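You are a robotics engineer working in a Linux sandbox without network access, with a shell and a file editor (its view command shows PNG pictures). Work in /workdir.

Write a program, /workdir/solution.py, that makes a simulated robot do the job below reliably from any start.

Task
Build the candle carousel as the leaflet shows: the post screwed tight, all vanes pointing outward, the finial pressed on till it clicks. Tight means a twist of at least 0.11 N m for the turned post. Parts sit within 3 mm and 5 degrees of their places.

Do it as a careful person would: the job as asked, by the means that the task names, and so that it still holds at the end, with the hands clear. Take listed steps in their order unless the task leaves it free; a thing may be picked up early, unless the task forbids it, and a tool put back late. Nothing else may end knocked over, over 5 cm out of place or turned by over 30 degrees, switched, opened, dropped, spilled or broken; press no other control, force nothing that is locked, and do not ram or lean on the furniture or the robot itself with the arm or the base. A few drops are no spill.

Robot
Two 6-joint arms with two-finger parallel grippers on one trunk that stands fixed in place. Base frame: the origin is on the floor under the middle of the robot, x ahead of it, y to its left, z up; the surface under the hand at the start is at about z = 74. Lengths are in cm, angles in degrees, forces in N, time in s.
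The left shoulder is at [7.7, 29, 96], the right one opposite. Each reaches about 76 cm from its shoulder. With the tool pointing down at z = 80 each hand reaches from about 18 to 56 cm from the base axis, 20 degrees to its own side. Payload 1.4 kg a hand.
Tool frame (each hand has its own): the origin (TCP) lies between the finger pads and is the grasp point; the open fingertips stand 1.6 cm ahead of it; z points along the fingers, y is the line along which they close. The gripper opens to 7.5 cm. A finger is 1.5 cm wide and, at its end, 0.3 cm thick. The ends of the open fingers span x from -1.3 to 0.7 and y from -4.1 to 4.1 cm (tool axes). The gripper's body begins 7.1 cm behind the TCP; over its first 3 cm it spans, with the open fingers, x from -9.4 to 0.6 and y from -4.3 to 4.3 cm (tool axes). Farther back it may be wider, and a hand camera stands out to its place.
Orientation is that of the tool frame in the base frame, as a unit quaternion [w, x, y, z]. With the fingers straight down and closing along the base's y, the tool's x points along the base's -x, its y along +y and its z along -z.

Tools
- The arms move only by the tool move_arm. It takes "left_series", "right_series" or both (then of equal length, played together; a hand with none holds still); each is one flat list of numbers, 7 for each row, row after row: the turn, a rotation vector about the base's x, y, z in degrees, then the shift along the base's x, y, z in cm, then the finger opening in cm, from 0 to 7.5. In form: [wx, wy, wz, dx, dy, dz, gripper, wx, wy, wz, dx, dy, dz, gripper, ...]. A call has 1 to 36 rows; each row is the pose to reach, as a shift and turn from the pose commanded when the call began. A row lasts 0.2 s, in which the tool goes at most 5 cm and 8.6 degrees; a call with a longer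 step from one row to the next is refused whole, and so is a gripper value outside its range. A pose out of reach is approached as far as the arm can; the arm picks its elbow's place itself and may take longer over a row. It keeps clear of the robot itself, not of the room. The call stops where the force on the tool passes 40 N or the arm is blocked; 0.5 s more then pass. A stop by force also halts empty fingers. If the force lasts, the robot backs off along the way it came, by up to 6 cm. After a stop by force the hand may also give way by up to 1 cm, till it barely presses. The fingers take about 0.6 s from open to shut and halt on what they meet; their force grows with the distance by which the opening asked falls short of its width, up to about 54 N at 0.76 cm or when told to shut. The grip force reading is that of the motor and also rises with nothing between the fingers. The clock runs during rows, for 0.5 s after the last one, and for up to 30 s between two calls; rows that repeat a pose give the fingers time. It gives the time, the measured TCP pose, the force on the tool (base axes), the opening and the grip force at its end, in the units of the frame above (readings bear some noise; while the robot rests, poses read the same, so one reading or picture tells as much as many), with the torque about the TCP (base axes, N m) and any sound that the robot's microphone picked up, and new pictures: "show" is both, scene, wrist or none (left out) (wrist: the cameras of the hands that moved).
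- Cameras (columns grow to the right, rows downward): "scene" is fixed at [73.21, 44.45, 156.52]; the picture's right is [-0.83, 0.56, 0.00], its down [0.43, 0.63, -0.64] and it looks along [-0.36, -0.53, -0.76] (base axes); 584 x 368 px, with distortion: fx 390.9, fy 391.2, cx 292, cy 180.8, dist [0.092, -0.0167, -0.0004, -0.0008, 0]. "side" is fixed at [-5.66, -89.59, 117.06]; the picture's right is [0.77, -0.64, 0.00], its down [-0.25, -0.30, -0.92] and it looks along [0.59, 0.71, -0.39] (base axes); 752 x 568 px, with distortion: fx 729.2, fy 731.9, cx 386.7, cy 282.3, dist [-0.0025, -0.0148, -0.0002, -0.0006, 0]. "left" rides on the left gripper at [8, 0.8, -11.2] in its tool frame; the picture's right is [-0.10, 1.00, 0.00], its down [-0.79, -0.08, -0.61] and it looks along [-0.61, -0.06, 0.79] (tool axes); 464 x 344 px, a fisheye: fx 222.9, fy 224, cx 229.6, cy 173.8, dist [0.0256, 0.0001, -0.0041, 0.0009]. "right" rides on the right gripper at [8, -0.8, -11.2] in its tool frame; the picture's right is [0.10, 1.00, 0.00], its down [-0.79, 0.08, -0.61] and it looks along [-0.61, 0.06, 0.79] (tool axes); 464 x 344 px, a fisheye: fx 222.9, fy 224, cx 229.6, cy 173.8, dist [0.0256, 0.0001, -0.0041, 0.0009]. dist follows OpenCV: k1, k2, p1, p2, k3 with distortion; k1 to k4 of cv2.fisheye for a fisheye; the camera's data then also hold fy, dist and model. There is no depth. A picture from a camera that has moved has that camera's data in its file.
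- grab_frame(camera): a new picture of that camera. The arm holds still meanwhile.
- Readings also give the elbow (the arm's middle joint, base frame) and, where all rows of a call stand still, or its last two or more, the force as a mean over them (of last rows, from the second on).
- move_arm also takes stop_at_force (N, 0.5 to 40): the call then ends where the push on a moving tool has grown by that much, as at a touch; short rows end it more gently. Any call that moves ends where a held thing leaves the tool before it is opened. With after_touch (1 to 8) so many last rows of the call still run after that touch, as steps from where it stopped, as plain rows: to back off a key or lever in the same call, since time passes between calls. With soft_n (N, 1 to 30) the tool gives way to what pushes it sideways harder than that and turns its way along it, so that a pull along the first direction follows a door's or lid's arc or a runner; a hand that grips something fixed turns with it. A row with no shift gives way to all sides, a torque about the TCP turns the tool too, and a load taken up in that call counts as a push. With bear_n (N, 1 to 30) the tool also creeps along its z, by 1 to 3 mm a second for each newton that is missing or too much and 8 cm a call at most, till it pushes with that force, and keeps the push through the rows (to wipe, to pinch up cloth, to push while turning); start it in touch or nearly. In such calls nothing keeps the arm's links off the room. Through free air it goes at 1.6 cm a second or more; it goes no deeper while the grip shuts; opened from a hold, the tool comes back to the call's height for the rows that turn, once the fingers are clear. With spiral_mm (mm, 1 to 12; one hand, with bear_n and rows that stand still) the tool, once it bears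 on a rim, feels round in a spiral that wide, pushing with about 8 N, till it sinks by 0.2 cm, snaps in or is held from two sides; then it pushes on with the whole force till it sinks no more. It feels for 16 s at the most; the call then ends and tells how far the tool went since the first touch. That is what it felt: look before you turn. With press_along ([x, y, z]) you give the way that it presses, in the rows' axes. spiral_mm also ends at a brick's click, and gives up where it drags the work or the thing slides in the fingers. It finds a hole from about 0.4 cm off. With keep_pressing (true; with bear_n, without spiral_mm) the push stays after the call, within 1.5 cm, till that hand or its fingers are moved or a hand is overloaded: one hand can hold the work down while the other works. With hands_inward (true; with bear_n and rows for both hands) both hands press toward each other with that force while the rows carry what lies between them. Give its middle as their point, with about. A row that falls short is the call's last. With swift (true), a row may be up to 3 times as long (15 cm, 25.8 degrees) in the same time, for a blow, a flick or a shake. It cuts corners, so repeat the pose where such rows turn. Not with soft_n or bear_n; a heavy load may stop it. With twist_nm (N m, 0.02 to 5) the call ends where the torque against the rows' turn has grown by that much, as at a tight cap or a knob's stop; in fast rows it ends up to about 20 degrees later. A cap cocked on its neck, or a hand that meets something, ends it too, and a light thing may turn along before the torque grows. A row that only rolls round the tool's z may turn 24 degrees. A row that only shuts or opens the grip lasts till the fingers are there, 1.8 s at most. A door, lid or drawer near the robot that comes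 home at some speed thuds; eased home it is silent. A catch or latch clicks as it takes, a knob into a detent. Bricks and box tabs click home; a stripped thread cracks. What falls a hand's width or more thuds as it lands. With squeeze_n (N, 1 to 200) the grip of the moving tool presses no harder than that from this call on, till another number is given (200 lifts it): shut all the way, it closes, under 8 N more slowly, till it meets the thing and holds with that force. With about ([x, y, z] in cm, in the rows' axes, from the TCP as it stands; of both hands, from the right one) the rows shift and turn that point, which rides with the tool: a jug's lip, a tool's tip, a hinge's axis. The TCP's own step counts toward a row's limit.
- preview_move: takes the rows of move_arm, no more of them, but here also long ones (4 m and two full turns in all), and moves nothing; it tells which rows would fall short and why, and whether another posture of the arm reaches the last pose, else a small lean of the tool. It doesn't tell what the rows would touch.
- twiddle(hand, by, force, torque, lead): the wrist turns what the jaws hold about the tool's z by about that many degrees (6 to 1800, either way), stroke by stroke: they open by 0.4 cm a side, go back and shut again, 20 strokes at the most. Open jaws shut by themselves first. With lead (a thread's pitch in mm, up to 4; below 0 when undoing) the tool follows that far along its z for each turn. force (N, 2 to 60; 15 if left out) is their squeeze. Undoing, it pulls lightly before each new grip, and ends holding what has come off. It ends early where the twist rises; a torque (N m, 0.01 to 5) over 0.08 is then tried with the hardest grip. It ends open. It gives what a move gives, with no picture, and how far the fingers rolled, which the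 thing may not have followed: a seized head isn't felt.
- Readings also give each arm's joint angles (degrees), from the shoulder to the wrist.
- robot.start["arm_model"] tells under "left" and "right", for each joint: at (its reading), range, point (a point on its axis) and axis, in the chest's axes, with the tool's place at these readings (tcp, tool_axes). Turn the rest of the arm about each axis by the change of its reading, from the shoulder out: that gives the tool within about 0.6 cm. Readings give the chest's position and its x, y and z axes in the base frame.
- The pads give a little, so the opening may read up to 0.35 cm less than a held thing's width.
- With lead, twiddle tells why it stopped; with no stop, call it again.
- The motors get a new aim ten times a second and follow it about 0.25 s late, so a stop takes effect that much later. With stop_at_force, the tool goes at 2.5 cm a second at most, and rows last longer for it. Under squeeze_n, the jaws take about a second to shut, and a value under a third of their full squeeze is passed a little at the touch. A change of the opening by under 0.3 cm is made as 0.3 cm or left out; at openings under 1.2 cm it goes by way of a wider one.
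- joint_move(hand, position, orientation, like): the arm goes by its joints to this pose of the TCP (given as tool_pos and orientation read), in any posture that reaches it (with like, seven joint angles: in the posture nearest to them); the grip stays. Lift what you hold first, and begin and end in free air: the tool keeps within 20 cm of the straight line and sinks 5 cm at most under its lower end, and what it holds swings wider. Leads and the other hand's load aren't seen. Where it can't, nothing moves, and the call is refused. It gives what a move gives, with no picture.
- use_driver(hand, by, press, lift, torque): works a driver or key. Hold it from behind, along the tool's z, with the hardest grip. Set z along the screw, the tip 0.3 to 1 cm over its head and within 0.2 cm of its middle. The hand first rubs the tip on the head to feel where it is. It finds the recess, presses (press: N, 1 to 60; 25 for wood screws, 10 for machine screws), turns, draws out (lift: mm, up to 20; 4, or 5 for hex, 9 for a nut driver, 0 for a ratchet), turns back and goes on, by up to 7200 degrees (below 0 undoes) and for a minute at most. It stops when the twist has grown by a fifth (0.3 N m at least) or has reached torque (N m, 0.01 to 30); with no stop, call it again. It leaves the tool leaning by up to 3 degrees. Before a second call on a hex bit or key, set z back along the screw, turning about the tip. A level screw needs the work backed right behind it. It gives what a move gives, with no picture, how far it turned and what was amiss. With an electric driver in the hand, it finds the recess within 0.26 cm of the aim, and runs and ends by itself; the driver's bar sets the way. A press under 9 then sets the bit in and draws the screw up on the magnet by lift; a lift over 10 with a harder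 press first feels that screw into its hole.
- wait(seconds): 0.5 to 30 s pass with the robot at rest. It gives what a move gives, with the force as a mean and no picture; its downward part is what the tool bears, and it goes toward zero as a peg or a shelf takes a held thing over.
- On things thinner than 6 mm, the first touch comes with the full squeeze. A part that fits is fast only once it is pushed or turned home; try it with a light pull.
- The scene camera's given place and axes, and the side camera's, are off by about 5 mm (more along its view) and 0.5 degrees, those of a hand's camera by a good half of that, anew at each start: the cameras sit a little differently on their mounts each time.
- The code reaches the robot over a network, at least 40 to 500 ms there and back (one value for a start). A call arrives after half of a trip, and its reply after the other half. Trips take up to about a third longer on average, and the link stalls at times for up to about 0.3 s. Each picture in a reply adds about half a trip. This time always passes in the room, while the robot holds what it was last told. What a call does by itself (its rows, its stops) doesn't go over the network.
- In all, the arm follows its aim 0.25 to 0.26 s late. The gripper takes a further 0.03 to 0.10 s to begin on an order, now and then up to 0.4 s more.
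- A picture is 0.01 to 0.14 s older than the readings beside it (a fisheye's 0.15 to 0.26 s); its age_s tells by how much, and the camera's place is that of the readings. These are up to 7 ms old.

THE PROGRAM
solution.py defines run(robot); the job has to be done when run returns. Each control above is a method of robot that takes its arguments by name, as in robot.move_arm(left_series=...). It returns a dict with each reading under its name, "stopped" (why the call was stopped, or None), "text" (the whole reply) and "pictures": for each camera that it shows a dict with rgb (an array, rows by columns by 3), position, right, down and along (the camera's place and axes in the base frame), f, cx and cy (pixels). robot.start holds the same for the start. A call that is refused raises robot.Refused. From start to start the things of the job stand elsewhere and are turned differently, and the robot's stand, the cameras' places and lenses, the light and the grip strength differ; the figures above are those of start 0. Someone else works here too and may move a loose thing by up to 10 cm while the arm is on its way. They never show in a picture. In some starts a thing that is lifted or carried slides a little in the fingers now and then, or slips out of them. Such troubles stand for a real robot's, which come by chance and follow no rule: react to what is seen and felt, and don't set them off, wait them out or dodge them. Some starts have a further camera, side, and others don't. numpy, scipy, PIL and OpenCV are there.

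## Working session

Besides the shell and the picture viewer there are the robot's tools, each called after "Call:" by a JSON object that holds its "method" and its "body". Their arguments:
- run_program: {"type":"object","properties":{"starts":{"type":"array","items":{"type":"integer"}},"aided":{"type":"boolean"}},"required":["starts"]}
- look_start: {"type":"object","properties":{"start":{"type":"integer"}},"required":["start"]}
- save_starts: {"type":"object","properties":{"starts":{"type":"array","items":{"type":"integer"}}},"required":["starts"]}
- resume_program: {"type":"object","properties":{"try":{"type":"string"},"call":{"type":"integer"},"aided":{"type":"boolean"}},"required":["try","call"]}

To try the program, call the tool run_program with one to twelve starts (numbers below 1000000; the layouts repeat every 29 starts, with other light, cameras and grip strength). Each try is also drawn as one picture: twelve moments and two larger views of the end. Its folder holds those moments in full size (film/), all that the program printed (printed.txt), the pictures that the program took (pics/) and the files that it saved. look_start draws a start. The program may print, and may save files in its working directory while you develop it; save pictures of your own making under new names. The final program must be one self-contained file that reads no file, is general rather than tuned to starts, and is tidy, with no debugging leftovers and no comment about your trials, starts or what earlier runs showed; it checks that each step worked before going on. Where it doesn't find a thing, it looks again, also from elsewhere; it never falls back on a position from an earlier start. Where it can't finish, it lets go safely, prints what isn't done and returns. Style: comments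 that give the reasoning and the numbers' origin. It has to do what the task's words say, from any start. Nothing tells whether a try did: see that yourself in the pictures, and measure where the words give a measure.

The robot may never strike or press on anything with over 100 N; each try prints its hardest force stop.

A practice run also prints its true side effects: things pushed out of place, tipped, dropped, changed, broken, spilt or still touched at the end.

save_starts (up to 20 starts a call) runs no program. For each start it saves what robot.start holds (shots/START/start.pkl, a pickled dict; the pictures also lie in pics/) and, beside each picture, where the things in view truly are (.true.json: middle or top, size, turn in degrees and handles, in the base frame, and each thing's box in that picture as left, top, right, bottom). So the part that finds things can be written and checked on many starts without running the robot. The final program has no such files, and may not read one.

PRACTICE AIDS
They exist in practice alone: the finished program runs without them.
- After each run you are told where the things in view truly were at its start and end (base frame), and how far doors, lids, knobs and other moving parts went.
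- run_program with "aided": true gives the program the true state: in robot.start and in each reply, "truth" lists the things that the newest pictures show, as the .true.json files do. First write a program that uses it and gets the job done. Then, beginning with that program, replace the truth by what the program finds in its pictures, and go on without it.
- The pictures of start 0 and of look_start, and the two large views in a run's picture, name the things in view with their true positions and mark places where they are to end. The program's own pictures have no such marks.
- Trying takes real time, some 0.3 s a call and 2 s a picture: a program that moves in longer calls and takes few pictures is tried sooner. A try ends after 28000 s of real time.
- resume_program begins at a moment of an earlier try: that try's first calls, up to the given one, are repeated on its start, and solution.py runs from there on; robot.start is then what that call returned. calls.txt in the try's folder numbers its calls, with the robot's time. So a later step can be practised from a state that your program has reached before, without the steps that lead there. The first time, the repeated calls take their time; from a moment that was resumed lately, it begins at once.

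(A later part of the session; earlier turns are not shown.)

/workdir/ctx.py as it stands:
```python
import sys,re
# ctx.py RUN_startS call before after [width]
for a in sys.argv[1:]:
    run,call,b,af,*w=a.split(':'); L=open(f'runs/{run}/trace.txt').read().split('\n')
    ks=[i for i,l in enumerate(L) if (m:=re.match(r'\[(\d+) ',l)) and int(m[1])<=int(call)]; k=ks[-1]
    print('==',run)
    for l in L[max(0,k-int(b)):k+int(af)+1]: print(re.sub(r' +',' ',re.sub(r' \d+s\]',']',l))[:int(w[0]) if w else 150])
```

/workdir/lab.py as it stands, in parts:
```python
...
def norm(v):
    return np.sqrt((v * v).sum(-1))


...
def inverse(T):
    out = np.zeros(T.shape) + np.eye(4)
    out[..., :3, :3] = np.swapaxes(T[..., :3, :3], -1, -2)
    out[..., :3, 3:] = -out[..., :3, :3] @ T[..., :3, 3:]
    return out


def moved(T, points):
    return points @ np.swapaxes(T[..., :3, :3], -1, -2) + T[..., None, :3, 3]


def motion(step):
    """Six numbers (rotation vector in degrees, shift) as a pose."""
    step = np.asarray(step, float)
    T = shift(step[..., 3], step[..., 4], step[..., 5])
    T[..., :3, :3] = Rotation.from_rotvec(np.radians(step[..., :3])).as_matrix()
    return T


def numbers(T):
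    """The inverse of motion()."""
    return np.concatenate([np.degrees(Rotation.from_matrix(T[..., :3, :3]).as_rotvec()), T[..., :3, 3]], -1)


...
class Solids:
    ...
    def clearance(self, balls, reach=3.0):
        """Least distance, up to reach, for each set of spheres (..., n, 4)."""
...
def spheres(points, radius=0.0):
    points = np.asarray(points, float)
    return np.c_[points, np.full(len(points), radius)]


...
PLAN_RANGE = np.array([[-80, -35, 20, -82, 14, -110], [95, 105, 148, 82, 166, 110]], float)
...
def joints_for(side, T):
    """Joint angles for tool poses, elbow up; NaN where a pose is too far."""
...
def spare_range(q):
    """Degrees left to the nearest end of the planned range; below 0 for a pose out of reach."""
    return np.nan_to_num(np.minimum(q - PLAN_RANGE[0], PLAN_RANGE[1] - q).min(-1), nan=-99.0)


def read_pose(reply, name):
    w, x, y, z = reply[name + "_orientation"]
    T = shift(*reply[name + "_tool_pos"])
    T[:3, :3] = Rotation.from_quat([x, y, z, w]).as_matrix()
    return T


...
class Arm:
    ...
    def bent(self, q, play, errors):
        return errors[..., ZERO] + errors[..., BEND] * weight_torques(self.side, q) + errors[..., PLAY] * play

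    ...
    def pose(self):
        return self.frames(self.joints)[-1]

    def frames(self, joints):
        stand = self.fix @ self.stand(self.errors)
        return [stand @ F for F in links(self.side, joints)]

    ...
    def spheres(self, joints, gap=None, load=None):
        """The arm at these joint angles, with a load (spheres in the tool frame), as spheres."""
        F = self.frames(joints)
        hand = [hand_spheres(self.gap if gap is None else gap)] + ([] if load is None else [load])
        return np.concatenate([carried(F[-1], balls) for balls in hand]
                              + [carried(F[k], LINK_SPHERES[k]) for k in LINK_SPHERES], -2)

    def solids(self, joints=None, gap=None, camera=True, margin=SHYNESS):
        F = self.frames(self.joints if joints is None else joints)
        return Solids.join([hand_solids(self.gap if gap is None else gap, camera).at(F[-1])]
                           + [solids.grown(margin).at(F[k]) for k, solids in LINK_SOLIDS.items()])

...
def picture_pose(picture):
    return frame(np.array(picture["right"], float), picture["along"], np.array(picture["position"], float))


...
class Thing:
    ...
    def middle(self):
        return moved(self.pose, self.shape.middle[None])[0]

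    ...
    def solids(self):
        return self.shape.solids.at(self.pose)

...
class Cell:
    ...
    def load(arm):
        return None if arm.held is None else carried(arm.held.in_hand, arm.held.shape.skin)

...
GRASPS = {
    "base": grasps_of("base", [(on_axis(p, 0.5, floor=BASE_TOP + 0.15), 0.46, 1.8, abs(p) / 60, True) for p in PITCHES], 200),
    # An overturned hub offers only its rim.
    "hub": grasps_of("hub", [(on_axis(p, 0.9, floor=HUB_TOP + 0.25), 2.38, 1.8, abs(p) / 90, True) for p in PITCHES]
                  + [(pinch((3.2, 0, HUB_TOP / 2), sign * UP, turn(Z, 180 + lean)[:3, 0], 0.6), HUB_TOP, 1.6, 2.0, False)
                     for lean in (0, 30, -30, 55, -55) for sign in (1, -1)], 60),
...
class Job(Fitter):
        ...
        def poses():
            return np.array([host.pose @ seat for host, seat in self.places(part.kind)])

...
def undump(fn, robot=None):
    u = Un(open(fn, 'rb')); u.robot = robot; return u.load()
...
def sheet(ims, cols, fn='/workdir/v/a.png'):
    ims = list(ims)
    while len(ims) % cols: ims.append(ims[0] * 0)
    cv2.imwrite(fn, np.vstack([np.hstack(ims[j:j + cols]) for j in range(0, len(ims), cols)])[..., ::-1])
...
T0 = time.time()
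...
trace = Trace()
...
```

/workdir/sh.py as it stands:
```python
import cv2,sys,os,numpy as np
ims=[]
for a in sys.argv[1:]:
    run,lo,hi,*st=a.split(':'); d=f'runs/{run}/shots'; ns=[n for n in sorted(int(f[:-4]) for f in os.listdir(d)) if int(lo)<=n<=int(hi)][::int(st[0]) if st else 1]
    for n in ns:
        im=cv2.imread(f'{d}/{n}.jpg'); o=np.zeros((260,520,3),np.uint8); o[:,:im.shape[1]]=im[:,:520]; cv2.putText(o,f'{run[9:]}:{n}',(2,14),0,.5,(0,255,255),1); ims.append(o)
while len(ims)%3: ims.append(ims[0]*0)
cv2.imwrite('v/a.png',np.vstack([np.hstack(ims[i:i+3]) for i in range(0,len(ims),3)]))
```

```bash
cd /workdir && cat > watchpt.py <<'E'
from lab import *
import sys,glob,json
# watchpt.py RUN x y z lo hi cm maxn
run=sys.argv[1]; P0=np.array(list(map(float,sys.argv[2:5]))); lo,hi=int(sys.argv[5]),int(sys.argv[6]); cm=float(sys.argv[7]); N=int(sys.argv[8]); out=[]
for fn in sorted(glob.glob(f'runs/{run}/pics/*.json'),key=lambda f:int(os.path.basename(f).split('_')[0])):
    n=int(os.path.basename(fn).split('_')[0]); j=json.load(open(fn))
    if not lo<=n<=hi or j.get('model')!='fisheye': continue
    T=picture_pose(j); P=moved(inverse(T),P0[None])[0]
    t=np.arctan2(np.hypot(P[0],P[1]),P[2])
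    if t>1.05 or norm(P)>60: continue
    uv=P[:2]/np.hypot(P[0],P[1])*t*(1+.0256*t*t)*223+[j['cx'],j['cy']]
    if not(15<uv[0]<450 and 10<uv[1]<330) or (uv[1]>165 and abs(uv[0]-230)<60+ (uv[1]-165)*.8): continue
    out.append((n,fn,uv,norm(P)))
print(len(out),[o[0] for o in out])
ims=[]
for k in np.unique(np.linspace(0,len(out)-1,N).astype(int)):
    n,fn,uv,d=out[k]; im=cv2.imread(fn[:-4]+'png')[...,::-1]; z=140/(2*cm*223/d)
    im=cv2.warpAffine(im,np.array([[z,0,70-z*uv[0]],[0,z,70-z*uv[1]]]),(140,140),flags=cv2.INTER_CUBIC).copy()
    cv2.putText(im,str(n),(2,12),0,.45,(0,255,0)); ims.append(im)
sheet(ims,8)
E
OMP_NUM_THREADS=1 python watchpt.py 038_start16 33.9 -59.8 75 60 960 12 32
```

```text
18 [64, 67, 69, 76, 79, 86, 100, 106, 162, 168, 423, 427, 433, 679, 681, 687, 809, 815]
```

View /workdir/v/a.png

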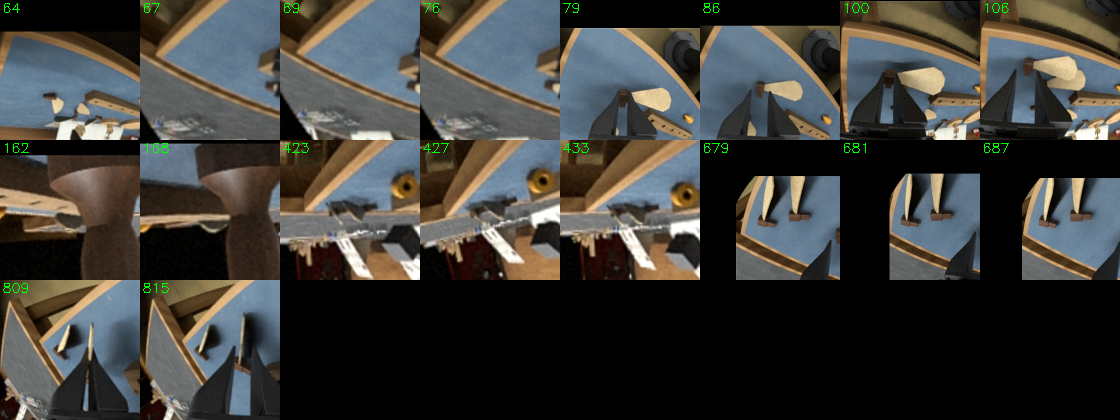

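```bash
cd /workdir && python ctx.py 038_start16:806:2:38:170; python ctx.py 038_start16:954:2:8:170
```

```text
== 038_start16
[804] look vane 0.72 [0.02 0.06 0.05] hub 0.81 [0. 0. 0.01] post 0.74 [ 0.01 -0.02 0.01] base 0.92 [ 0. -0. 0.] vane 0.82 [-0. -0. 0.] vane 0.87 [ 0.02 -0. 0.01]
[804] off [0.02 0.07 1.97] [ 0.17 0.14 -0.29] grip [-0.01 0.06 0.05 0. 0. 0. ]
[806] trim 0.7499664897461795
[808] look vane 0.73 [ 0. -0.04 -0.06] hub 0.83 [ 0. 0.02 -0.02] post 0.73 [ 0.01 0.01 -0.01] base 0.87 [0.01 0.01 0. ] vane 0.82 [ 0. 0.03 -0.03] vane 0.85 [ 0. 0.02 -0.
[808] off [-0. -0.12 1.81] [-0.5 0.72 -1.12] grip [0. 0.08 0.02 0. 0. 0. ]
[811] look vane 0.73 [-0.03 0.04 0.06] hub 0.78 [-0.03 0.02 0. ] post 0.76 [-0.02 0.01 0. ] base 0.89 [-0.02 0.01 0. ] vane 0.79 [-0.11 -0.01 0. ] vane 0.86 [-0.11 0.07 -
[811] off [ 0.04 -0.03 0.93] [ 0.34 -0.11 -1.43] grip [ 0.01 0.1 0.04 0. 0. -0. ]
[811] dip vane False True
[813] sink 3 [ 0.08 -0.01 0.08 0.02 0.03 0.01] [-8.3, -1.4, 2.2] 
[818] look hub 0.81 [-0.07 0.03 -0. ] post 0.72 [ 0.01 -0.01 -0. ] base 0.86 [ 0. -0. 0.] vane 0.82 [-0.08 -0.01 0.04] vane 0.79 [ 0.01 0.07 -0.03] vane 0.85 [-0.19 0.09 
[818] left [-1.48 -0.08 -0.03 0.05 -0.01 0.02]
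[818] STEP 818 cpu 134 fitted 13
[818] pick vane right 60 0 [ 61.7 -31.3 75.3] 23
[820] look vane 0.81 [ 0.01 0. -0.02]
[822] look vane 0.84 [-0.02 -0.02 -0. ]
[826] closed 0.5 1.3 [ 1.73 -0.32 0.63 0.07 -0.66 -0.53]
[828] look vane 0.75 [ 0.1 0.05 -0.06]
[832] watch [-17.26 8.3 5.57]
[834] look vane 0.81 [-0.1 0.14 -0. ] hub 0.77 [-0.03 -0.1 0.08] post 0.75 [-0.05 -0.06 0.03] base None [-0.02 -0.04 0. ] vane 0.81 [-0.04 -0.08 0.12] vane 0.73 [ 0.06 -0
[834] off [-0.19 -0.12 2.65] [ 1.64 0.37 -0.35] grip [-0.47 -2.73 -0.49 0.12 0. -0.01]
[838] trim 1.294173841773761
[840] look vane 0.78 [ 0.07 -0.07 -0.06] hub 0.77 [ 0.05 0.02 -0.03] post 0.76 [-0.03 0. -0.03] base 0.93 [-0.02 0.04 0. ] vane 0.82 [ 0.01 0.01 -0.03] vane 0.75 [ 0.16 -
[840] off [ 0.1 -0.13 1.65] [-0.33 -0.73 0.23] grip [ 0.04 -0.03 0.03 -0. -0. -0. ]
[841] trim 0.5141858595473807
[843] look vane 0.79 [ 0.03 -0.01 0.02] hub 0.77 [ 0.02 0. -0.01] post 0.71 [-0.02 0.03 -0.01] base None [ 0. -0.02 0. ] vane 0.82 [ 0.02 0.01 -0. ] vane 0.78 [ 0.03 -0.0
[843] off [ 0.01 -0.05 1.76] [-0.17 -0.05 -0.28] grip [-0. 0. 0.01 -0. 0. -0. ]
[846] look vane 0.77 [0. 0.03 0.01] hub 0.73 [0.01 0.03 0.01] post 0.71 [-0.01 0.05 0.01] base None [ 0.03 -0.01 0. ] vane 0.76 [-0.02 -0.08 0.11] vane 0.73 [-0.14 0.03 -
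[846] off [-0.04 0.05 1.25] [ 0.68 -1.85 -1.67] grip [ 0.01 -0.01 0.02 -0. -0. -0. ]
[846] dip vane False False
[849] look vane 0.77 [-0.03 -0.01 -0.02] hub 0.81 [-0.02 -0.02 -0.01] post 0.79 [ 0.1 -0.06 -0.01] base None [-0.01 -0.02 -0. ] vane 0.82 [-0.07 0.01 -0.09] vane 0.76 [0.
[849] off [-0.05 -0.2 2.51] [-1.21 1.34 -0.52] grip [ 0.04 0.16 0.16 -0.01 -0. -0.01]
[850] trim 0.9439206157952167
[852] look vane 0.8 [ 0.08 -0.05 0.02] hub 0.78 [ 0.03 0.01 -0.01] post 0.76 [-0.02 0.04 -0. ] base None [-0.01 0.04 0. ] vane 0.78 [-0. 0.02 -0.01] vane 0.76 [ 0.04 0.01
[852] off [ 0.12 -0.02 1.8 ] [-0.37 0.07 -0.5 ] grip [-0.02 0.08 0.02 0. -0. -0. ]
[855] trim 2.8065699186624236
[857] look vane 0.76 [-0.03 -0. -0.02] hub 0.76 [0. 0.02 0. ] post 0.74 [-0.01 0. 0.01] base None [0.01 0. 0. ] vane 0.78 [-0.01 0.01 0.01] vane 0.74 [ 0.03 0.01 -0. ] va
[857] off [0.07 0.06 1.71] [-0.02 0.68 -1.37] grip [ 0.04 0.06 0.01 0. -0. -0. ]
[860] look vane 0.8 [-0.03 0.06 0.01] hub 0.76 [ 0.02 -0. 0.02] post 0.68 [-0.08 0.03 0. ] base None [-0.01 -0.01 0. ] vane 0.72 [ 0.03 -0.09 0.03] vane 0.73 [-0.02 0.09 
[860] off [-0.01 0.01 1.24] [ 1.57 -1.22 -1.55] grip [ 0.03 0.07 0.04 0. -0. -0. ]
[860] dip vane False False
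[863] look vane 0.75 [-0.03 0.01 -0.03] hub 0.78 [-0.05 -0.01 -0.03] post 0.71 [ 0.1 -0.08 -0.02] base None [ 0.02 -0.01 -0. ] vane 0.78 [-0.13 0.04 -0.06] vane 0.74 [-0.
== 038_start16
[954] guessed vane 0.01 0 10
[954] look vane 0.17 [-2.76 0.7 -0.14]
[954] FAILURE Lost('the vane is not where it was') expect < pick < fetch < fit < step < work
[967] found 0 [] missing ['vane'] []
[967] found 0 [] missing ['vane'] [[30.0, -68.0, 75.0], [42.0, -46.0, 77.0], [43.0, -45.0, 76.0]]
[967] found 0 [] missing ['vane'] [[43.0, -45.0, 76.0]]
[996] found 0 [] missing ['vane'] [[44.0, -9.0, 77.0], [46.0, -10.0, 77.0], [46.0, -11.0, 77.0]]
[996] found 0 [] missing ['vane'] [[47.0, -11.0, 77.0], [45.0, -4.0, 78.0], [46.0, -3.0, 77.0]]
[996] found 0 [] missing ['vane'] [[45.0, -7.0, 77.0], [46.0, -9.0, 76.0], [47.0, -11.0, 77.0]]
[1012] found 0 [] missing ['vane'] [[46.0, -9.0, 78.0], [45.0, -13.0, 77.0], [46.0, -12.0, 77.0]]
[1012] found 0 [] missing ['vane'] [[46.0, -9.0, 78.0], [47.0, -10.0, 77.0], [46.0, -9.0, 79.0]]
```

```bash
cd /workdir && python ctx.py 038_start16:775:12:22:140; python ctx.py 038_start16:950:4:1:140; tail -3 runs/038_start16/calls.txt | cut -c1-200; tail -2 runs/038_start16/trace.txt | cut -c1-100
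```

```text
== 038_start16
[746] look vane 0.7 [-0.01 -0. 0. ]
[749] closed 0.6 0.13 [ 0.13 -0.35 0.17 -0.18 -0.09 0.06]
[751] look vane 0.89 [0.04 0.04 0. ]
[751] put vane [ 39.3 -53.8 74.7] 83
[753] look vane 0.65 [ 0.13 0.06 -0. ]
[755] down [-0.09 -0.13 0.35 -0.07 -0.05 -0.03]
[759] look vane 0.7 [-0.16 0.17 0. ]
[759] spin right 9 9 4
[762] look hub 0.85 [ 0.07 -0.12 -0.02] post 0.81 [ 0.06 -0.07 -0.02] base 0.91 [ 0.03 -0.06 -0. ] vane 0.71 [ 0. -0.06 0. ] vane 0.9 [ 0.02
[767] closed 0.3 0.68 [ 0.27 0.66 -0.21 0.03 0.01 -0.06]
[771] look hub 0.84 [-0.03 0.14 -0.03] post 0.84 [-0.04 0.17 -0.02] base 0.84 [-0.01 0.1 -0. ] vane 0.85 [-0.05 0.24 -0.22] vane 0.84 [-0.08
[771] pick vane right 60 0 [ 36.7 -50.9 75.2] 24
[774] look vane 0.9 [ 0.05 -0. 0.09]
[776] look vane 0.88 [0.03 0.01 0.02]
[782] closed 0.9 1.3 [ 0.18 0.62 0.62 0.13 -0.01 -0.04]
[784] look vane 0.88 [0.2 0.08 0.02]
[787] watch [-8.02 7.68 15.38]
[789] look vane 0.72 [ 0.15 0.09 -0.07] hub 0.8 [ 0.06 -0.07 0.07] post 0.73 [-0.03 -0.08 0.02] base 0.88 [-0.01 -0.04 0. ] vane 0.85 [0.05 
[789] off [-0.21 0.08 2.6 ] [ 0.6 1.04 -0.31] grip [ 0.56 0.54 -0.08 0.16 0. 0.05]
[792] trim 0.7513759952688237
[794] look vane 0.74 [ 0.04 -0.08 -0.09] hub 0.79 [ 0.01 0.03 -0.05] post 0.76 [ 0.04 0.02 -0.04] base 0.91 [0.02 0.04 0. ] vane 0.81 [ 0.01
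[794] off [ 0.02 -0.15 1.73] [-0.35 0.02 -0.16] grip [0.01 0.06 0.03 0. 0. 0. ]
[797] trim 2.2901942119915137
[799] look vane 0.71 [-0.03 -0.01 0.01] hub 0.81 [ 0.01 -0.02 0.01] post 0.74 [-0. -0. 0.] base 0.91 [ 0. -0.01 0. ] vane 0.81 [ 0. -0.02 0.
[799] off [-0.14 0.02 1.91] [0.16 0.11 0.25] grip [-0. 0.08 0.06 0. 0. -0. ]
[802] trim 0.9877053397948051
[804] look vane 0.72 [0.02 0.06 0.05] hub 0.81 [0. 0. 0.01] post 0.74 [ 0.01 -0.02 0.01] base 0.92 [ 0. -0. 0.] vane 0.82 [-0. -0. 0.] vane 
[804] off [0.02 0.07 1.97] [ 0.17 0.14 -0.29] grip [-0.01 0.06 0.05 0. 0. 0. ]
[806] trim 0.7499664897461795
[808] look vane 0.73 [ 0. -0.04 -0.06] hub 0.83 [ 0. 0.02 -0.02] post 0.73 [ 0.01 0.01 -0.01] base 0.87 [0.01 0.01 0. ] vane 0.82 [ 0. 0.03 
[808] off [-0. -0.12 1.81] [-0.5 0.72 -1.12] grip [0. 0.08 0.02 0. 0. 0. ]
[811] look vane 0.73 [-0.03 0.04 0.06] hub 0.78 [-0.03 0.02 0. ] post 0.76 [-0.02 0.01 0. ] base 0.89 [-0.02 0.01 0. ] vane 0.79 [-0.11 -0.0
[811] off [ 0.04 -0.03 0.93] [ 0.34 -0.11 -1.43] grip [ 0.01 0.1 0.04 0. 0. -0. ]
[811] dip vane False True
[813] sink 3 [ 0.08 -0.01 0.08 0.02 0.03 0.01] [-8.3, -1.4, 2.2] 
== 038_start16
[941] left [-2.07 -0.8 1.58 0.04 -0.01 0.03]
[941] STEP 941 cpu 145 fitted 15
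[941] spin right 10 9 4
[944] look hub 0.78 [-0.03 -0. 0.06] post 0.79 [ 0.05 -0.05 0.05] base 0.95 [-0.01 -0.01 -0. ] vane 0.85 [-0.05 -0.05 0.03] vane 0.68 [-0.04
[947] closed 0.8 0.68 [ 0.1 -0.27 -0.22 -0.05 0.04 0.19]
[951] look hub 0.8 [-0.04 0.06 -0.02] post 0.76 [-0.16 0.18 -0.01] base 0.76 [-0.13 0.06 -0. ] vane 0.83 [0.01 0.06 0. ] vane 0.85 [ 0.03 0.
1425 3338.0 s move_arm
1426 3342.2 s move_arm
1427 3342.4 s grab_frame
[1424 3564s] FAILURE Blocked('no way was found to take the vane') choose < fetch < fit < step < work
[1426 3581s] END no way was found to take the vane cpu 617
```

```bash
cd /workdir && sed -i 's/t>1.05 or norm(P)>60/t>1.15 or norm(P)>80/' watchpt.py && OMP_NUM_THREADS=1 python watchpt.py 038_start16 33.9 -59.8 75 800 1060 14 16
```

```text
23 [809, 815, 818, 979, 980, 984, 985, 989, 990, 992, 993, 999, 1000, 1003, 1014, 1016, 1019, 1021, 1023, 1025, 1027, 1032, 1040]
```

View /workdir/v/a.png

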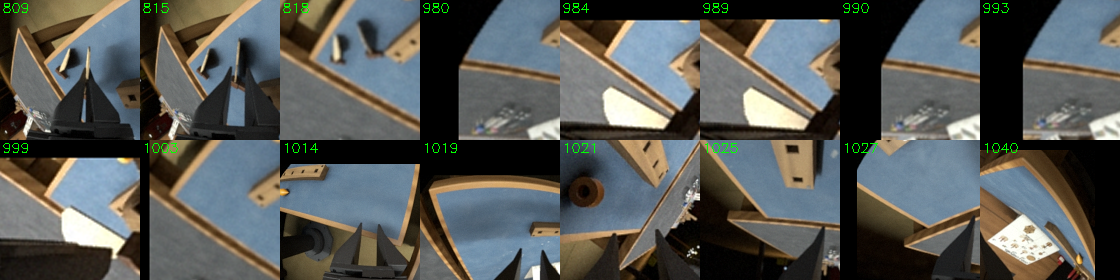

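```bash
cd /workdir && cat > near.py <<'E'
from lab import *
import sys
run=sys.argv[1]; s=undump(f'runs/{run}/{sys.argv[2]}.pkl'); e=undump(f'runs/{run}/end.pkl'); P=np.array(list(map(float,sys.argv[3:5]))); lo,hi=map(int,sys.argv[5:7])
t=min(s.parts,key=lambda t:norm(t.middle[:2]-P)); S=t.solids(); print(t.kind,t.middle,t.pose[:3,3], (inverse(s.bench.pose)@t.pose)[:3,3])
last=None
for n,k,kw,r in e.log:
    if last is not None and lo<=n<=hi and k=='move_arm':
        for arm in s.arms:
            rows=kw.get(arm.name+'_series')
            if rows is None: continue
            rows=np.reshape(rows,(-1,7)); T0=read_pose(last,arm.name)
            T=motion(np.c_[rows[:,:3],0*rows[:,:3]])@T0; T[:,:3,3]=T0[:3,3]+rows[:,3:6]
            q=joints_for(arm.side,T); q=q+arm.bent(q,arm.play,arm.errors); arm.fix=np.eye(4)
            cl=S.clearance(arm.spheres(q,rows[0,6]),15); d=norm(arm.frames(q)[-1][:,:3,3]-t.middle)
            if np.nanmin(cl)<6: print(n,arm.name,len(rows),'clear',np.round(np.nanmin(cl),1),'tcp',np.round(np.nanmin(d),1),r[arm.name+'_ft_force'],r.get('heard'))
    if r.get('heard') and lo<=n<=hi: print(n,'HEARD',r['heard'])
    if 'left_tool_pos' in r: last=r
E
ls runs/038_start16/s7*.pkl; OMP_NUM_THREADS=1 python near.py 038_start16 s818 33.9 -59.8 740 960
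```

```text
runs/038_start16/s720.pkl
runs/038_start16/s742.pkl
vane [ 33.9  -59.76  75.25] [ 34.91 -63.36  74.71] [  4.08 -57.35   0.71]
752 right 19 clear 4.3 tcp 10.2 [-4.9, 2.0, 1.4] None
754 right 6 clear 4.9 tcp 10.6 [-0.3, -0.8, 3.2] None
755 right 5 clear 4.6 tcp 10.3 [1.3, 1.9, 5.5] None
756 right 3 clear 4.5 tcp 10.2 [0.1, 1.2, 5.5] None
757 right 3 clear 4.0 tcp 10.2 [-0.2, 0.7, 2.4] None
758 right 8 clear 5.7 tcp 11.8 [0.6, -1.0, -3.9] None
772 right 36 clear 2.1 tcp 10.2 [-0.3, 0.5, 3.2] None
773 right 7 clear 1.6 tcp 6.1 [0.8, -0.8, 2.7] None
775 right 6 clear 0.9 tcp 7.1 [-0.7, -1.1, 3.1] None
777 right 6 clear -0.0 tcp 5.7 [-1.5, -0.1, 3.0] None
778 right 4 clear -0.0 tcp 6.7 [-1.5, 0.6, 3.7] None
779 right 4 clear 0.5 tcp 6.5 [-5.2, 6.6, 2.7] thud, thud
779 HEARD thud, thud
780 right 4 clear 0.3 tcp 5.7 [-4.7, 7.6, 2.0] None
781 right 3 clear -0.1 tcp 6.3 [-3.1, 4.6, 2.1] None
782 right 3 clear -0.1 tcp 6.2 [-3.0, 5.4, 1.6] None
783 right 7 clear 2.2 tcp 7.1 [-0.8, -0.3, -4.0] None
785 right 36 clear 2.6 tcp 8.0 [10.3, -3.0, 1.3] None
953 right 16 clear 1.6 tcp 5.3 [0.1, 0.4, 3.4] None
957 right 36 clear 4.6 tcp 8.7 [-1.0, 0.3, -4.2] None
958 right 14 clear 5.9 tcp 11.4 [0.4, -2.3, -3.6] None
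```

```bash
cd /workdir && grep -n "FAILURE" runs/038_start24/trace.txt | cut -c1-150 | tail -12; n=$(grep "FAILURE" runs/038_start24/trace.txt | grep "brought" | head -1 | sed 's/\[\([0-9]*\) .*/\1/'); python ctx.py 038_start24:$n:22:3:140; grep -n "FAILURE" runs/038_start28/trace.txt | cut -c1-150 | head -12
```

```text
319:[609 1569s] FAILURE Failed('the right arm has no free way') reach < put_down < move_aside < step < work
496:[930 2301s] FAILURE Lost('the finial is not where it was') pick < fetch < fit < step < work
507:[963 2373s] FAILURE Failed("the finial can't be brought to its place as it is held") best_of < put_down < fetch < fit < step < work
510:[972 2393s] FAILURE Failed("the finial can't be brought to its place as it is held") best_of < fit < step < work
513:[983 2426s] FAILURE Failed("the finial can't be brought to its place as it is held") best_of < put_down < set_down < step < work
514:[986 2433s] FAILURE Failed("the finial can't be brought to its place as it is held") best_of < put_down < set_down < step < work
515:[989 2438s] FAILURE Failed("the finial can't be brought to its place as it is held") best_of < put_down < set_down < step < work
516:[992 2444s] FAILURE Failed("the finial can't be brought to its place as it is held") best_of < put_down < set_down < step < work
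517:[995 2450s] FAILURE Failed("the finial can't be brought to its place as it is held") best_of < put_down < set_down < step < work
== 038_start24
[910] off [-0.01 -0.05 1.1 ] [ 0.13 0.3 -1.71] grip [-0.19 0.13 0.21 0.01 -0. 0. ]
[910] dip vane False True
[912] sink 3 [ 0.28 0.18 -0.02 0. 0.07 0. ] [0.8, 0.8, 8.4] 
[917] look hub 0.7 [ 0.11 -0.03 -0.03] post 0.72 [0.03 0.08 0.06] base 0.98 [ 0.03 -0.02 0. ] vane 0.73 [ 0.01 0.02 -0. ] vane 0.9 [ 0.17 -0
[917] left [ 0.2 -1.18 0.01 0.04 0.03 0.04]
[917] STEP 917 cpu 188 fitted 16
[917] pick finial right 11 -15 [ 63.4 -40.5 75.1] 79
[920] look finial 0.81 [ 0.04 -0.07 0.11]
[922] guessed finial 0.3 13 29
[922] look finial 0.7 [ 0.22 -0.67 0.24]
[928] closed 39.1 0.0 [ 7.63 -2.73 -7.1 -3.77 -4.83 -1.58]
[930] FAILURE Lost('the finial is not where it was') pick < fetch < fit < step < work
[946] inspect [('base', (0.84)), ('hub', (0.74)), ('taper', (0.86)), ('taper', (0.81)), ('taper', (0.81)), ('taper', (0.81)), ('socket', (0.
[946] seated? finial 0.22 [-5.05 -4.98 4.51 0.07 -0.06 -0.04]
[954] found 1 [('finial', ([ 64.1, -41.1, 74.9]), 110)] missing [] []
[954] STEP 954 cpu 201 fitted 16
[954] pick finial right 13 -15 [ 64.1 -41.1 75. ] 66
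[956] look finial 0.82 [ 0.01 -0.13 0.04]
[958] look finial 0.85 [-0.03 -0.04 -0.01]
[961] closed 0.3 2.18 [ 0.41 -0.22 -0.23 -0.24 -0.27 0.1 ]
[963] guessed finial 0.25 10 25
[963] look finial 0.6 [0.25 0.24 0.06]
[963] FAILURE Failed("the finial can't be brought to its place as it is held") best_of < put_down < fetch < fit < step < work
[972] inspect [('base', (0.83)), ('hub', (0.74)), ('taper', (0.91)), ('taper', (0.77)), ('taper', (0.73)), ('taper', (0.76)), ('socket', (0.
[972] STEP 972 cpu 205 fitted 16
[972] FAILURE Failed("the finial can't be brought to its place as it is held") best_of < fit < step < work
48:[126 385s] FAILURE Lost('the post is not where it was') expect < pick < fetch < fit < step < work
56:[146 436s] FAILURE Lost('the post is not where it was') expect < pick < fetch < fit < step < work
66:[173 490s] FAILURE Failed("the post can't be brought to its place as it is held") best_of < put_down < fetch < fit < step < work
76:[187 531s] FAILURE Failed("the right arm can't reach that far") glide < pick < fetch < fit < step < work
192:[399 995s] FAILURE Lost('the socket is not where it was') expect < pick < fetch < fit < step < work
220:[456 1127s] FAILURE Failed("the left arm can't reach that far") glide < pick < fetch < fit < step < work
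224:[463 1153s] FAILURE Lost('the socket is not where it was') expect < measure < enter < fit < step < work
230:[475 1197s] FAILURE Lost('the socket is not where it was') expect < put_down < set_down < step < work
234:[480 1210s] FAILURE Lost('the socket is not where it was') expect < put_down < set_down < step < work
238:[485 1221s] FAILURE Lost('the socket is not where it was') expect < put_down < set_down < step < work
242:[490 1230s] FAILURE Lost('the socket is not where it was') expect < put_down < set_down < step < work
246:[495 1243s] FAILURE Lost('the socket is not where it was') expect < put_down < set_down < step < work
```

```bash
cd /workdir && OMP_NUM_THREADS=1 python - <<'E'
from lab import *
c=undump('runs/038_start24/f983.pkl'); arm=c.arms[1]; p=arm.held
g=GRASPS['finial']; print('grasp',arm.grasp,numbers(g.poses[arm.grasp]), 'in_hand', numbers(p.in_hand), 'nominal', numbers(inverse(g.poses[arm.grasp])))
print('tool in part', inverse(p.in_hand)[:3,3], 'approach', inverse(p.in_hand)[:3,2],'closing',inverse(p.in_hand)[:3,1]); print('pose z',p.pose[:3,2],p.middle,'tool z',arm.pose[:3,2],arm.pose[:3,1], 'spare',spare_range(arm.joints))
c=undump('runs/038_start24/f930.pkl')
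for n,k,kw,r in c.log[-14:]:
    print(n,k,len(kw.get('right_series',[]))//7,r.get('right_tool_pos'),r.get('right_joint angles'),r.get('right_ft_force'),r.get('stopped'))
print(PLAN_RANGE)
E
python ctx.py 038_start28:456:8:12:150; python ctx.py 038_start28:126:8:40:130; cat src/20_kinematics.py | sed -n 1,75p
```

```text
grasp 13 [  -0.   -100.     -0.      0.94    0.      1.36] in_hand [108.94  67.51  69.66  -1.24   0.08   1.26] nominal [  0.   100.     0.    -1.18   0.     1.16]
tool in part [-0.32 -0.55  1.65] approach [ 0.39  0.82 -0.41] closing [ 0.9  -0.44 -0.02]
pose z [-0.71 -0.54 -0.45] [ 64.14 -40.72  84.85] tool z [ 0.64  0.45 -0.63] [-0.59  0.81 -0.02] spare 37.85778951159108
917 grab_frame 0 None None None None
918 move_arm 36 [59.92, -41.78, 77.78] [-20.5, 62.5, 0.0, 60.8, 36.3, 50.3, -54.8] [-8.1, 5.0, 1.7] None
919 move_arm 1 [59.9, -41.78, 77.7] [-20.5, 62.6, 0.0, 60.8, 36.3, 50.3, -54.8] [-9.2, 5.4, 1.6] None
920 grab_frame 0 None None None None
921 move_arm 6 [61.05, -40.06, 75.52] [-19.3, 59.2, 0.0, 78.6, 7.2, 49.7, -38.7] [9.5, -6.3, -3.9] None
922 grab_frame 0 None None None None
923 move_arm 22 [62.83, -45.13, 78.1] [-18.7, 54.4, 0.0, 102.6, -44.1, 72.9, -14.6] [-10.5, -5.2, 25.0] None
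924 move_arm 5 [62.77, -45.1, 78.4] [-18.6, 54.1, 0.0, 103.6, -46.1, 73.0, -14.5] [-7.5, -7.3, 20.2] None
925 move_arm 5 [62.75, -45.06, 78.47] [-18.6, 54.1, 0.0, 104.0, -46.8, 73.0, -14.6] [-8.4, -6.8, 21.3] None
926 move_arm 4 [62.71, -44.84, 78.4] [-18.5, 54.1, 0.0, 104.0, -46.5, 72.3, -14.8] [-10.1, -5.9, 18.9] None
927 move_arm 3 [62.69, -44.76, 78.38] [-18.5, 54.0, 0.0, 104.0, -46.4, 72.2, -14.9] [-8.1, -6.3, 17.3] None
928 move_arm 3 [62.69, -44.75, 78.38] [-18.5, 54.0, 0.0, 104.0, -46.4, 72.2, -14.9] [-8.3, -7.0, 17.0] None
929 move_arm 3 [62.69, -44.73, 78.37] [-18.5, 54.0, 0.0, 104.0, -46.3, 72.1, -15.0] [-7.8, -6.9, 16.9] None
930 move_arm 12 [59.4, -45.0, 79.33] [-20.2, 48.7, 0.0, 113.4, -50.3, 70.6, -15.7] [7.1, -2.0, -5.6] None
[[ -80.  -35.   20.  -82.   14. -110.]
 [  95.  105.  148.   82.  166.  110.]]
== 038_start28
[446] look base 0.83 [ 0. 0.03 -0. ] socket 0.58 [-0.08 -0.02 0.11]
[446] left [-0.07 0.25 0.01 -0.08 0.06 0.11]
[446] STEP 446 cpu 102 fitted 4
[446] pick socket left 8 0 [69.3 18.1 75.6] 43
[448] look socket 0.69 [-0.17 -0.31 -0. ]
[450] guessed socket 0.46 28 33
[450] look socket 0.55 [0.23 0.36 0. ]
[456] closed 5.9 1.46 [ 0.05 -0.77 0.04 -0.49 0.19 -0.28]
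[456] FAILURE Failed("the left arm can't reach that far") glide < pick < fetch < fit < step < work
[461] watch [ -3.32 -18.06 10.38]
[463] guessed socket 0.14 61 67
[463] look socket 0.24 [-0.03 0.68 -0.66] base 0.87 [0.06 0.02 0. ]
[463] FAILURE Lost('the socket is not where it was') expect < measure < enter < fit < step < work
[472] inspect [('base', (0.9)), ('socket', (0.59)), ('socket', (0.73)), ('post', (0.79)), ('socket', (0.72))]
[472] STEP 472 cpu 110 fitted 4
[472] put socket [54.7 -5.5 74. ] 0
[475] guessed socket 0.06 4 8
[475] look socket 0.06 [0. 0.01 0.09]
[475] FAILURE Lost('the socket is not where it was') expect < put_down < set_down < step < work
[478] put socket [56.7 26. 74. ] 0
[480] guessed socket 0.11 7 8
== 038_start28
[118] down [ 0.86 0.48 -0.13 -0.31 0.42 -0.02]
[122] look base 0.94 [ 0.1 -0.04 -0. ]
[122] STEP 122 cpu 40 fitted 0
[122] pick post left 59 0 [68.4 30.3 75.5] 47
[124] guessed post 0.44 26 15
[124] look post 0.44 [-0.14 -0.11 -0.18]
[126] guessed post 0.21 11 16
[126] look post 0.32 [-0.05 0.03 -0.05]
[126] FAILURE Lost('the post is not where it was') expect < pick < fetch < fit < step < work
[142] found 1 [('post', ([68.4, 30.3, 75.4]), 95)] missing [] []
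[142] STEP 142 cpu 48 fitted 0
[142] pick post left 59 0 [68.4 30.3 75.5] 47
[144] guessed post 0.45 27 14
[144] look post 0.45 [-0.14 0.09 -0.12]
[146] guessed post 0.21 10 14
[146] look post 0.21 [ 0.03 0.01 -0.12]
[146] FAILURE Lost('the post is not where it was') expect < pick < fetch < fit < step < work
[162] found 1 [('post', ([68.4, 30.3, 75.4]), 95)] missing [] []
[162] STEP 162 cpu 55 fitted 0
[162] pick post left 59 0 [68.4 30.3 75.5] 47
[165] guessed post 0.4 24 13
[165] look post 0.4 [-0.16 0.02 -0.21]
[167] guessed post 0.35 18 16
[167] look post 0.35 [ 0.01 -0.05 0.04]
[171] closed 0.7 2.43 [-0.02 -0.31 0.18 -0.01 0.05 0.12]
[173] look post 0.67 [ 0.09 -0.11 -0.04]
[173] FAILURE Failed("the post can't be brought to its place as it is held") best_of < put_down < fetch < fit < step < work
[176] put post [54. 4.3 76.3] 95
[178] look post 0.81 [0.18 0. 0.03]
[180] down [-0.04 -0.05 0.13 0.12 0.06 0. ]
[184] guessed post 0.49 30 26
[184] look post 0.49 [ 0.29 0.33 -0.04]
[184] STEP 184 cpu 62 fitted 0
[184] pick post right 14 0 [58.5 -2.6 75.5] 38
[187] guessed post 0.51 31 16
[187] look post 0.51 [ 0.03 -0.28 -0.07]
[187] FAILURE Failed("the right arm can't reach that far") glide < pick < fetch < fit < step < work
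[187] pick post right 14 0 [58.4 -2.9 75.6] 37
[189] look post 0.58 [ 0.1 -0.14 0.08]
[191] guessed post 0.47 28 11
[191] look post 0.47 [0.01 0.07 0.01]
[194] closed 0.9 2.45 [ 0.03 -0.26 0.07 -0.12 -0.15 -0.03]
[196] guessed post 0.34 20 27
[196] look post 0.45 [-0.2 0.36 0.05]
[196] put post [ 38.9 -53.3 74. ] 0
[199] guessed post 0.53 32 37
[199] look post 0.62 [ 0.19 -0.02 -0.02]
[201] down [-2.07 -0.27 0.18 0.02 -0.64 -0.14]
[205] look post 0.68 [-0.13 -0.03 -0. ]


# ---------------------------------------------------------------------------------------------
# The arms' build. Link lengths and joint ranges are those of robot.start["arm_model"].
# ---------------------------------------------------------------------------------------------

SIDES = {"left": 1, "right": -1}
UPPER_ARM, FOREARM, WRIST_LINK, HAND = 26.4, (24.5, 0.0, 6.0), 7.4, (16.63, 0.0, -4.4)
# The range that is planned in: room is left for the servo's offsets, and the elbow and wrist keep
# away from their stretched ends, where the tool pose no longer tells the joints apart.
PLAN_RANGE = np.array([[-80, -35, 20, -82, 14, -110], [95, 105, 148, 82, 166, 110]], float)


def links(side, q):
    """The frames of the five links and of the tool, for joint angles (..., 6)."""
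    out = [shift(6, 30 * side, 96) @ turn(Z, -side * q[..., 0])]
    out.append(out[-1] @ shift(x=2) @ turn(Y, q[..., 1]))
    out.append(out[-1] @ shift(z=UPPER_ARM) @ turn(Y, q[..., 2] - 90))
    out.append(out[-1] @ shift(*FOREARM) @ turn(Y, q[..., 3]))
    out.append(out[-1] @ shift(x=WRIST_LINK) @ turn(Z, side * (q[..., 4] - 90)))
    out.append(out[-1] @ turn(X, -side * q[..., 5]) @ (shift(*HAND) @ turn(Y, 90)))
    return out


def joints_for(side, T):
    """Joint angles for tool poses, elbow up; NaN where a pose is too far."""
    wrist = T[..., :3, 3] - HAND[0] * T[..., :3, 2] + HAND[2] * T[..., :3, 0] - [6, 30 * side, 96]
    swing = np.arctan2(wrist[..., 1], wrist[..., 0])
    M = turn(Z, -np.degrees(swing)) @ T @ turn(Y, -90)
    pitch = np.arctan2(-M[..., 2, 0], M[..., 0, 0])
    out = np.hypot(wrist[..., 0], wrist[..., 1]) - 2 - WRIST_LINK * np.cos(pitch)
    up = wrist[..., 2] + WRIST_LINK * np.sin(pitch)
    span = np.hypot(out, up)
    cosine = (UPPER_ARM ** 2 + span ** 2 - np.dot(FOREARM, FOREARM)) / (2 * UPPER_ARM * span)
    upper = np.arctan2(up, out) + np.arccos(np.where(np.abs(cosine) < 1, cosine, np.nan))
    fore = np.arctan2(FOREARM[2], FOREARM[0]) - np.arctan2(up - UPPER_ARM * np.sin(upper),
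                                                           out - UPPER_ARM * np.cos(upper))
    return np.degrees(np.stack([-side * swing, np.pi / 2 - upper, fore + upper,
                                (pitch - fore + np.pi) % (2 * np.pi) - np.pi,
                                np.pi / 2 + side * np.arcsin(np.clip(M[..., 1, 0], -1, 1)),
                                -side * np.arctan2(-M[..., 1, 2], M[..., 1, 1])], -1))


def joint_axes(side, q):
    """A point on each joint's axis, and the axis' direction; both (..., 6, 3)."""
    F = links(side, q)
    points = [f[..., :3, 3] for f in F[:5]] + [F[4][..., :3, 3]]
    axes = [-side * F[0][..., :3, 2]] + [f[..., :3, 1] for f in F[1:4]]
    axes += [side * F[4][..., :3, 2], -side * F[4][..., :3, 0]]
    return np.stack(points, -2), np.stack(axes, -2)


def weight_torques(side, q):
    """About what the arm's own weight asks of each joint, in N m. Light arms bend under it."""
    F = links(side, q)
    points, axes = joint_axes(side, q)
    out = np.zeros(np.shape(q))
    for link, newtons, centre in ((1, 14.4, (0, 0, 13)), (2, 9.6, (12, 0, 5.4)), (3, 8.5, (6.3, 0, 0.3)),
                                  (4, 5.4, (7.5, 0, 0))):
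        lever = (F[link] @ np.r_[centre, 1])[..., None, :3] - points
        torque = newtons * (lever[..., 0] * axes[..., 1] - lever[..., 1] * axes[..., 0]) / 100
        out[..., :link + 1] += torque[..., :link + 1]
    return out


def spare_range(q):
    """Degrees left to the nearest end of the planned range; below 0 for a pose out of reach."""
    return np.nan_to_num(np.minimum(q - PLAN_RANGE[0], PLAN_RANGE[1] - q).min(-1), nan=-99.0)


def read_pose(reply, name):
    w, x, y, z = reply[name + "_orientation"]
    T = shift(*reply[name + "_tool_pos"])
    T[:3, :3] = Rotation.from_quat([x, y, z, w]).as_matrix()
    return T
```

```bash
cd /workdir && OMP_NUM_THREADS=1 python - <<'E'
from lab import *
c=undump('runs/038_start28/f456.pkl')
for n,k,kw,r in c.log[-11:]:
    print(n,k,len(kw.get('left_series',[]))//7,r.get('left_tool_pos'),r.get('left_joint angles'),r.get('left_ft_force'),r.get('stopped'),r.get('left_finger_gap'))
print(c.arms[0].joints, c.arms[0].aim)
E
python sh.py 038_start28:120:170 ; ls runs/038_start28/shots | head -30
```

```text
446 grab_frame 0 None None None None None
447 move_arm 28 [66.44, 19.93, 79.3] [6.6, 63.9, 0.0, 55.7, 22.7, 74.9, -17.6] [2.0, 1.3, 3.2] None 3.33
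448 grab_frame 0 None None None None None
449 move_arm 6 [67.73, 19.32, 77.44] [7.2, 70.0, 0.0, 47.9, 24.2, 75.7, -17.1] [-18.2, 3.1, 2.1] None 3.33
450 grab_frame 0 None None None None None
451 move_arm 10 [69.0, 19.43, 77.01] [5.3, 83.1, 0.0, 22.3, 39.7, 66.5, -28.5] [-11.2, -0.6, 2.3] None 3.33
452 move_arm 4 [68.55, 19.48, 76.0] [5.2, 83.5, 0.0, 23.2, 39.6, 66.1, -29.4] [0.8, -0.6, 0.8] None 3.33
453 move_arm 4 [68.9, 19.44, 76.58] [5.2, 84.8, 0.0, 19.7, 41.2, 66.1, -28.9] [-1.5, -1.1, 1.2] None 3.33
454 move_arm 4 [68.61, 19.46, 76.14] [5.2, 84.7, 0.0, 20.5, 41.1, 66.1, -28.6] [5.8, -1.2, -1.0] None 3.33
455 move_arm 3 [69.05, 19.5, 77.31] [5.1, 84.5, 0.0, 18.8, 41.9, 66.0, -28.5] [-4.1, 0.7, 1.6] None 1.46
456 move_arm 3 [69.05, 19.52, 77.31] [5.1, 84.5, 0.0, 18.8, 41.9, 66.0, -28.5] [-1.2, -1.0, 1.3] None 1.46
[  6.08  85.98  18.15  38.87  66.01 -26.87] [  4.76  85.74  18.03  42.89  65.44 -27.85]
126.jpg
146.jpg
220.jpg
226.jpg
229.jpg
236.jpg
348.jpg
352.jpg
357.jpg
363.jpg
377.jpg
381.jpg
386.jpg
391.jpg
397.jpg
399.jpg
429.jpg
435.jpg
440.jpg
446.jpg
463.jpg
475.jpg
480.jpg
485.jpg
490.jpg
495.jpg
500.jpg
```

View /workdir/v/a.png

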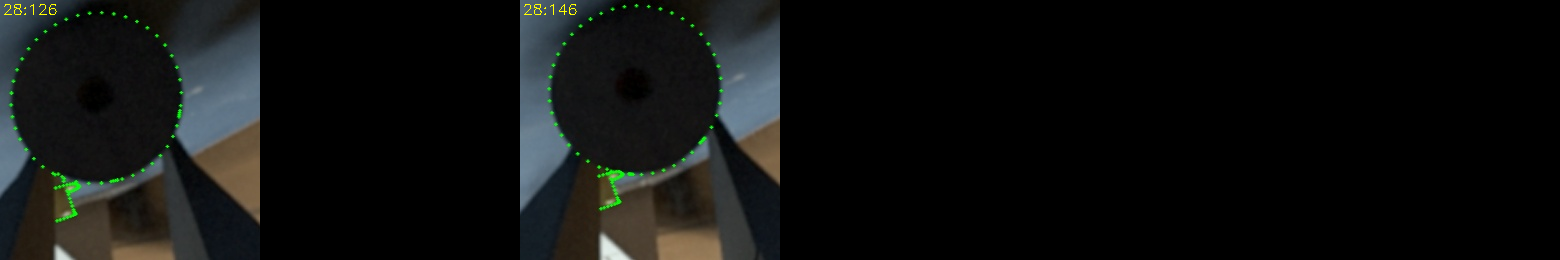

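```bash
cd /workdir && cat > gaps.py <<'E'
from lab import *
import glob,re,collections,sys
D=collections.defaultdict(list)
for fn in [f for a in sys.argv[1:] for f in sorted(glob.glob(f'runs/{a}_*/trace.txt'))]:
    L=open(fn).read().split('\n'); cur=None
    for i,l in enumerate(L):
        w=l.split()
        if len(w)>3 and w[2]=='pick': cur=(w[3],int(w[5]),int(w[6]))
        elif len(w)>3 and w[2] in('spin','press','screw'): cur=(w[2],0,0)
        elif len(w)>3 and w[2]=='closed' and cur:
            v=np.array(re.findall(r'-?\d+\.\d*',l[l.rindex('['):]),float); gap=float(w[4])
            wd=GRASPS[cur[0]].width[cur[1]] if cur[0] in GRASPS else 0
            bad=any('FAILURE' in x for x in L[i+1:i+5])
            D[(cur[0],round(wd,2))].append((round(gap-wd,2),float(w[3]),bad,fn[5:-10]+w[0]))
            cur=None
for k in sorted(D):
    a=np.array([d[0] for d in D[k]]); m=np.array([d[1] for d in D[k]])
    print(k,len(a),'gap pct',np.percentile(a,[0,5,50,95,100]),'miss',np.percentile(m,[50,90,100]))
    for d in D[k]:
        if abs(d[0]-np.median(a))>.15 or d[1]>2.5 or d[2]: print('     ',d)
E
OMP_NUM_THREADS=1 python gaps.py 038 036
```

```text
Traceback (most recent call last):
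  File "/workdir/gaps.py", line 12, in <module>
    wd=GRASPS[cur[0]].width[cur[1]] if cur[0] in GRASPS else 0
       ~~~~~~~~~~~~~~~~~~~~^^^^^^^^
IndexError: index 86 is out of bounds for axis 0 with size 81
```

```bash
cd /workdir && OMP_NUM_THREADS=1 python gaps.py 038
```

```text
('base', np.float64(0.46)) 12 gap pct [0.   0.   0.02 0.03 0.04] miss [0.75 1.55 3.2 ]
      (np.float64(0.02), 3.2, False, '038_start19[75')
('finial', np.float64(2.24)) 15 gap pct [-2.24 -0.73 -0.06  0.    0.  ] miss [ 0.6  1.7 39.1]
      (np.float64(-0.07), 0.2, True, '038_start22[997')
      (np.float64(-2.24), 39.1, True, '038_start24[928')
      (np.float64(-0.06), 0.3, True, '038_start24[961')
('hub', np.float64(2.38)) 13 gap pct [-0.12 -0.12 -0.1  -0.08 -0.07] miss [0.6  0.98 1.8 ]
      (np.float64(-0.1), 0.3, True, '038_start25[520')
('post', np.float64(2.6)) 12 gap pct [-0.3  -0.29 -0.19 -0.14 -0.14] miss [0.75 0.9  2.5 ]
('post', np.float64(2.62)) 20 gap pct [-0.31 -0.28 -0.24 -0.19 -0.17] miss [0.65 1.24 2.  ]
      (np.float64(-0.31), 0.6, True, '038_start27[75')
      (np.float64(-0.19), 0.7, True, '038_start28[171')
('post', np.float64(4.18)) 1 gap pct [-0.2 -0.2 -0.2 -0.2 -0.2] miss [0.5 0.5 0.5]
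('socket', np.float64(1.78)) 58 gap pct [-0.32  0.04  0.07  0.08  1.44] miss [0.6 1.  6.8]
      (np.float64(1.29), 2.5, True, '038_start12[336')
      (np.float64(1.44), 6.8, True, '038_start12[377')
      (np.float64(0.04), 0.4, True, '038_start21[418')
      (np.float64(0.02), 3.2, False, '038_start25[276')
      (np.float64(0.04), 0.2, True, '038_start27[313')
      (np.float64(-0.32), 5.9, True, '038_start28[456')
('socket', np.float64(3.72)) 4 gap pct [-0.49 -0.49 -0.49 -0.46 -0.45] miss [1.55 3.67 4.3 ]
      (np.float64(-0.49), 2.2, True, '038_start27[389')
      (np.float64(-0.49), 0.9, True, '038_start27[453')
      (np.float64(-0.45), 0.4, True, '038_start27[510')
      (np.float64(-0.49), 4.3, True, '038_start27[564')
('spin', 0) 27 gap pct [0.67 0.67 0.69 0.73 2.09] miss [0.7 0.9 1.9]
      (2.09, 0.9, True, '038_start16[726')
('taper', np.float64(1.36)) 44 gap pct [-0.11 -0.11 -0.08 -0.06 -0.06] miss [0.7 0.9 4.6]
      (np.float64(-0.07), 4.6, False, '038_start18[537')
('vane', np.float64(0.2)) 32 gap pct [-0.08 -0.08 -0.07 -0.06 -0.06] miss [0.7 0.9 1.8]
      (np.float64(-0.07), 0.8, True, '038_start18[799')
      (np.float64(-0.07), 0.9, True, '038_start18[891')
      (np.float64(-0.06), 0.9, True, '038_start24[607')
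('vane', np.float64(1.18)) 5 gap pct [0.04 0.04 0.05 0.08 0.08] miss [0.6  1.24 1.6 ]
('vane', np.float64(1.38)) 85 gap pct [-0.1  -0.1  -0.08 -0.06 -0.06] miss [0.7 1.1 2.1]
```

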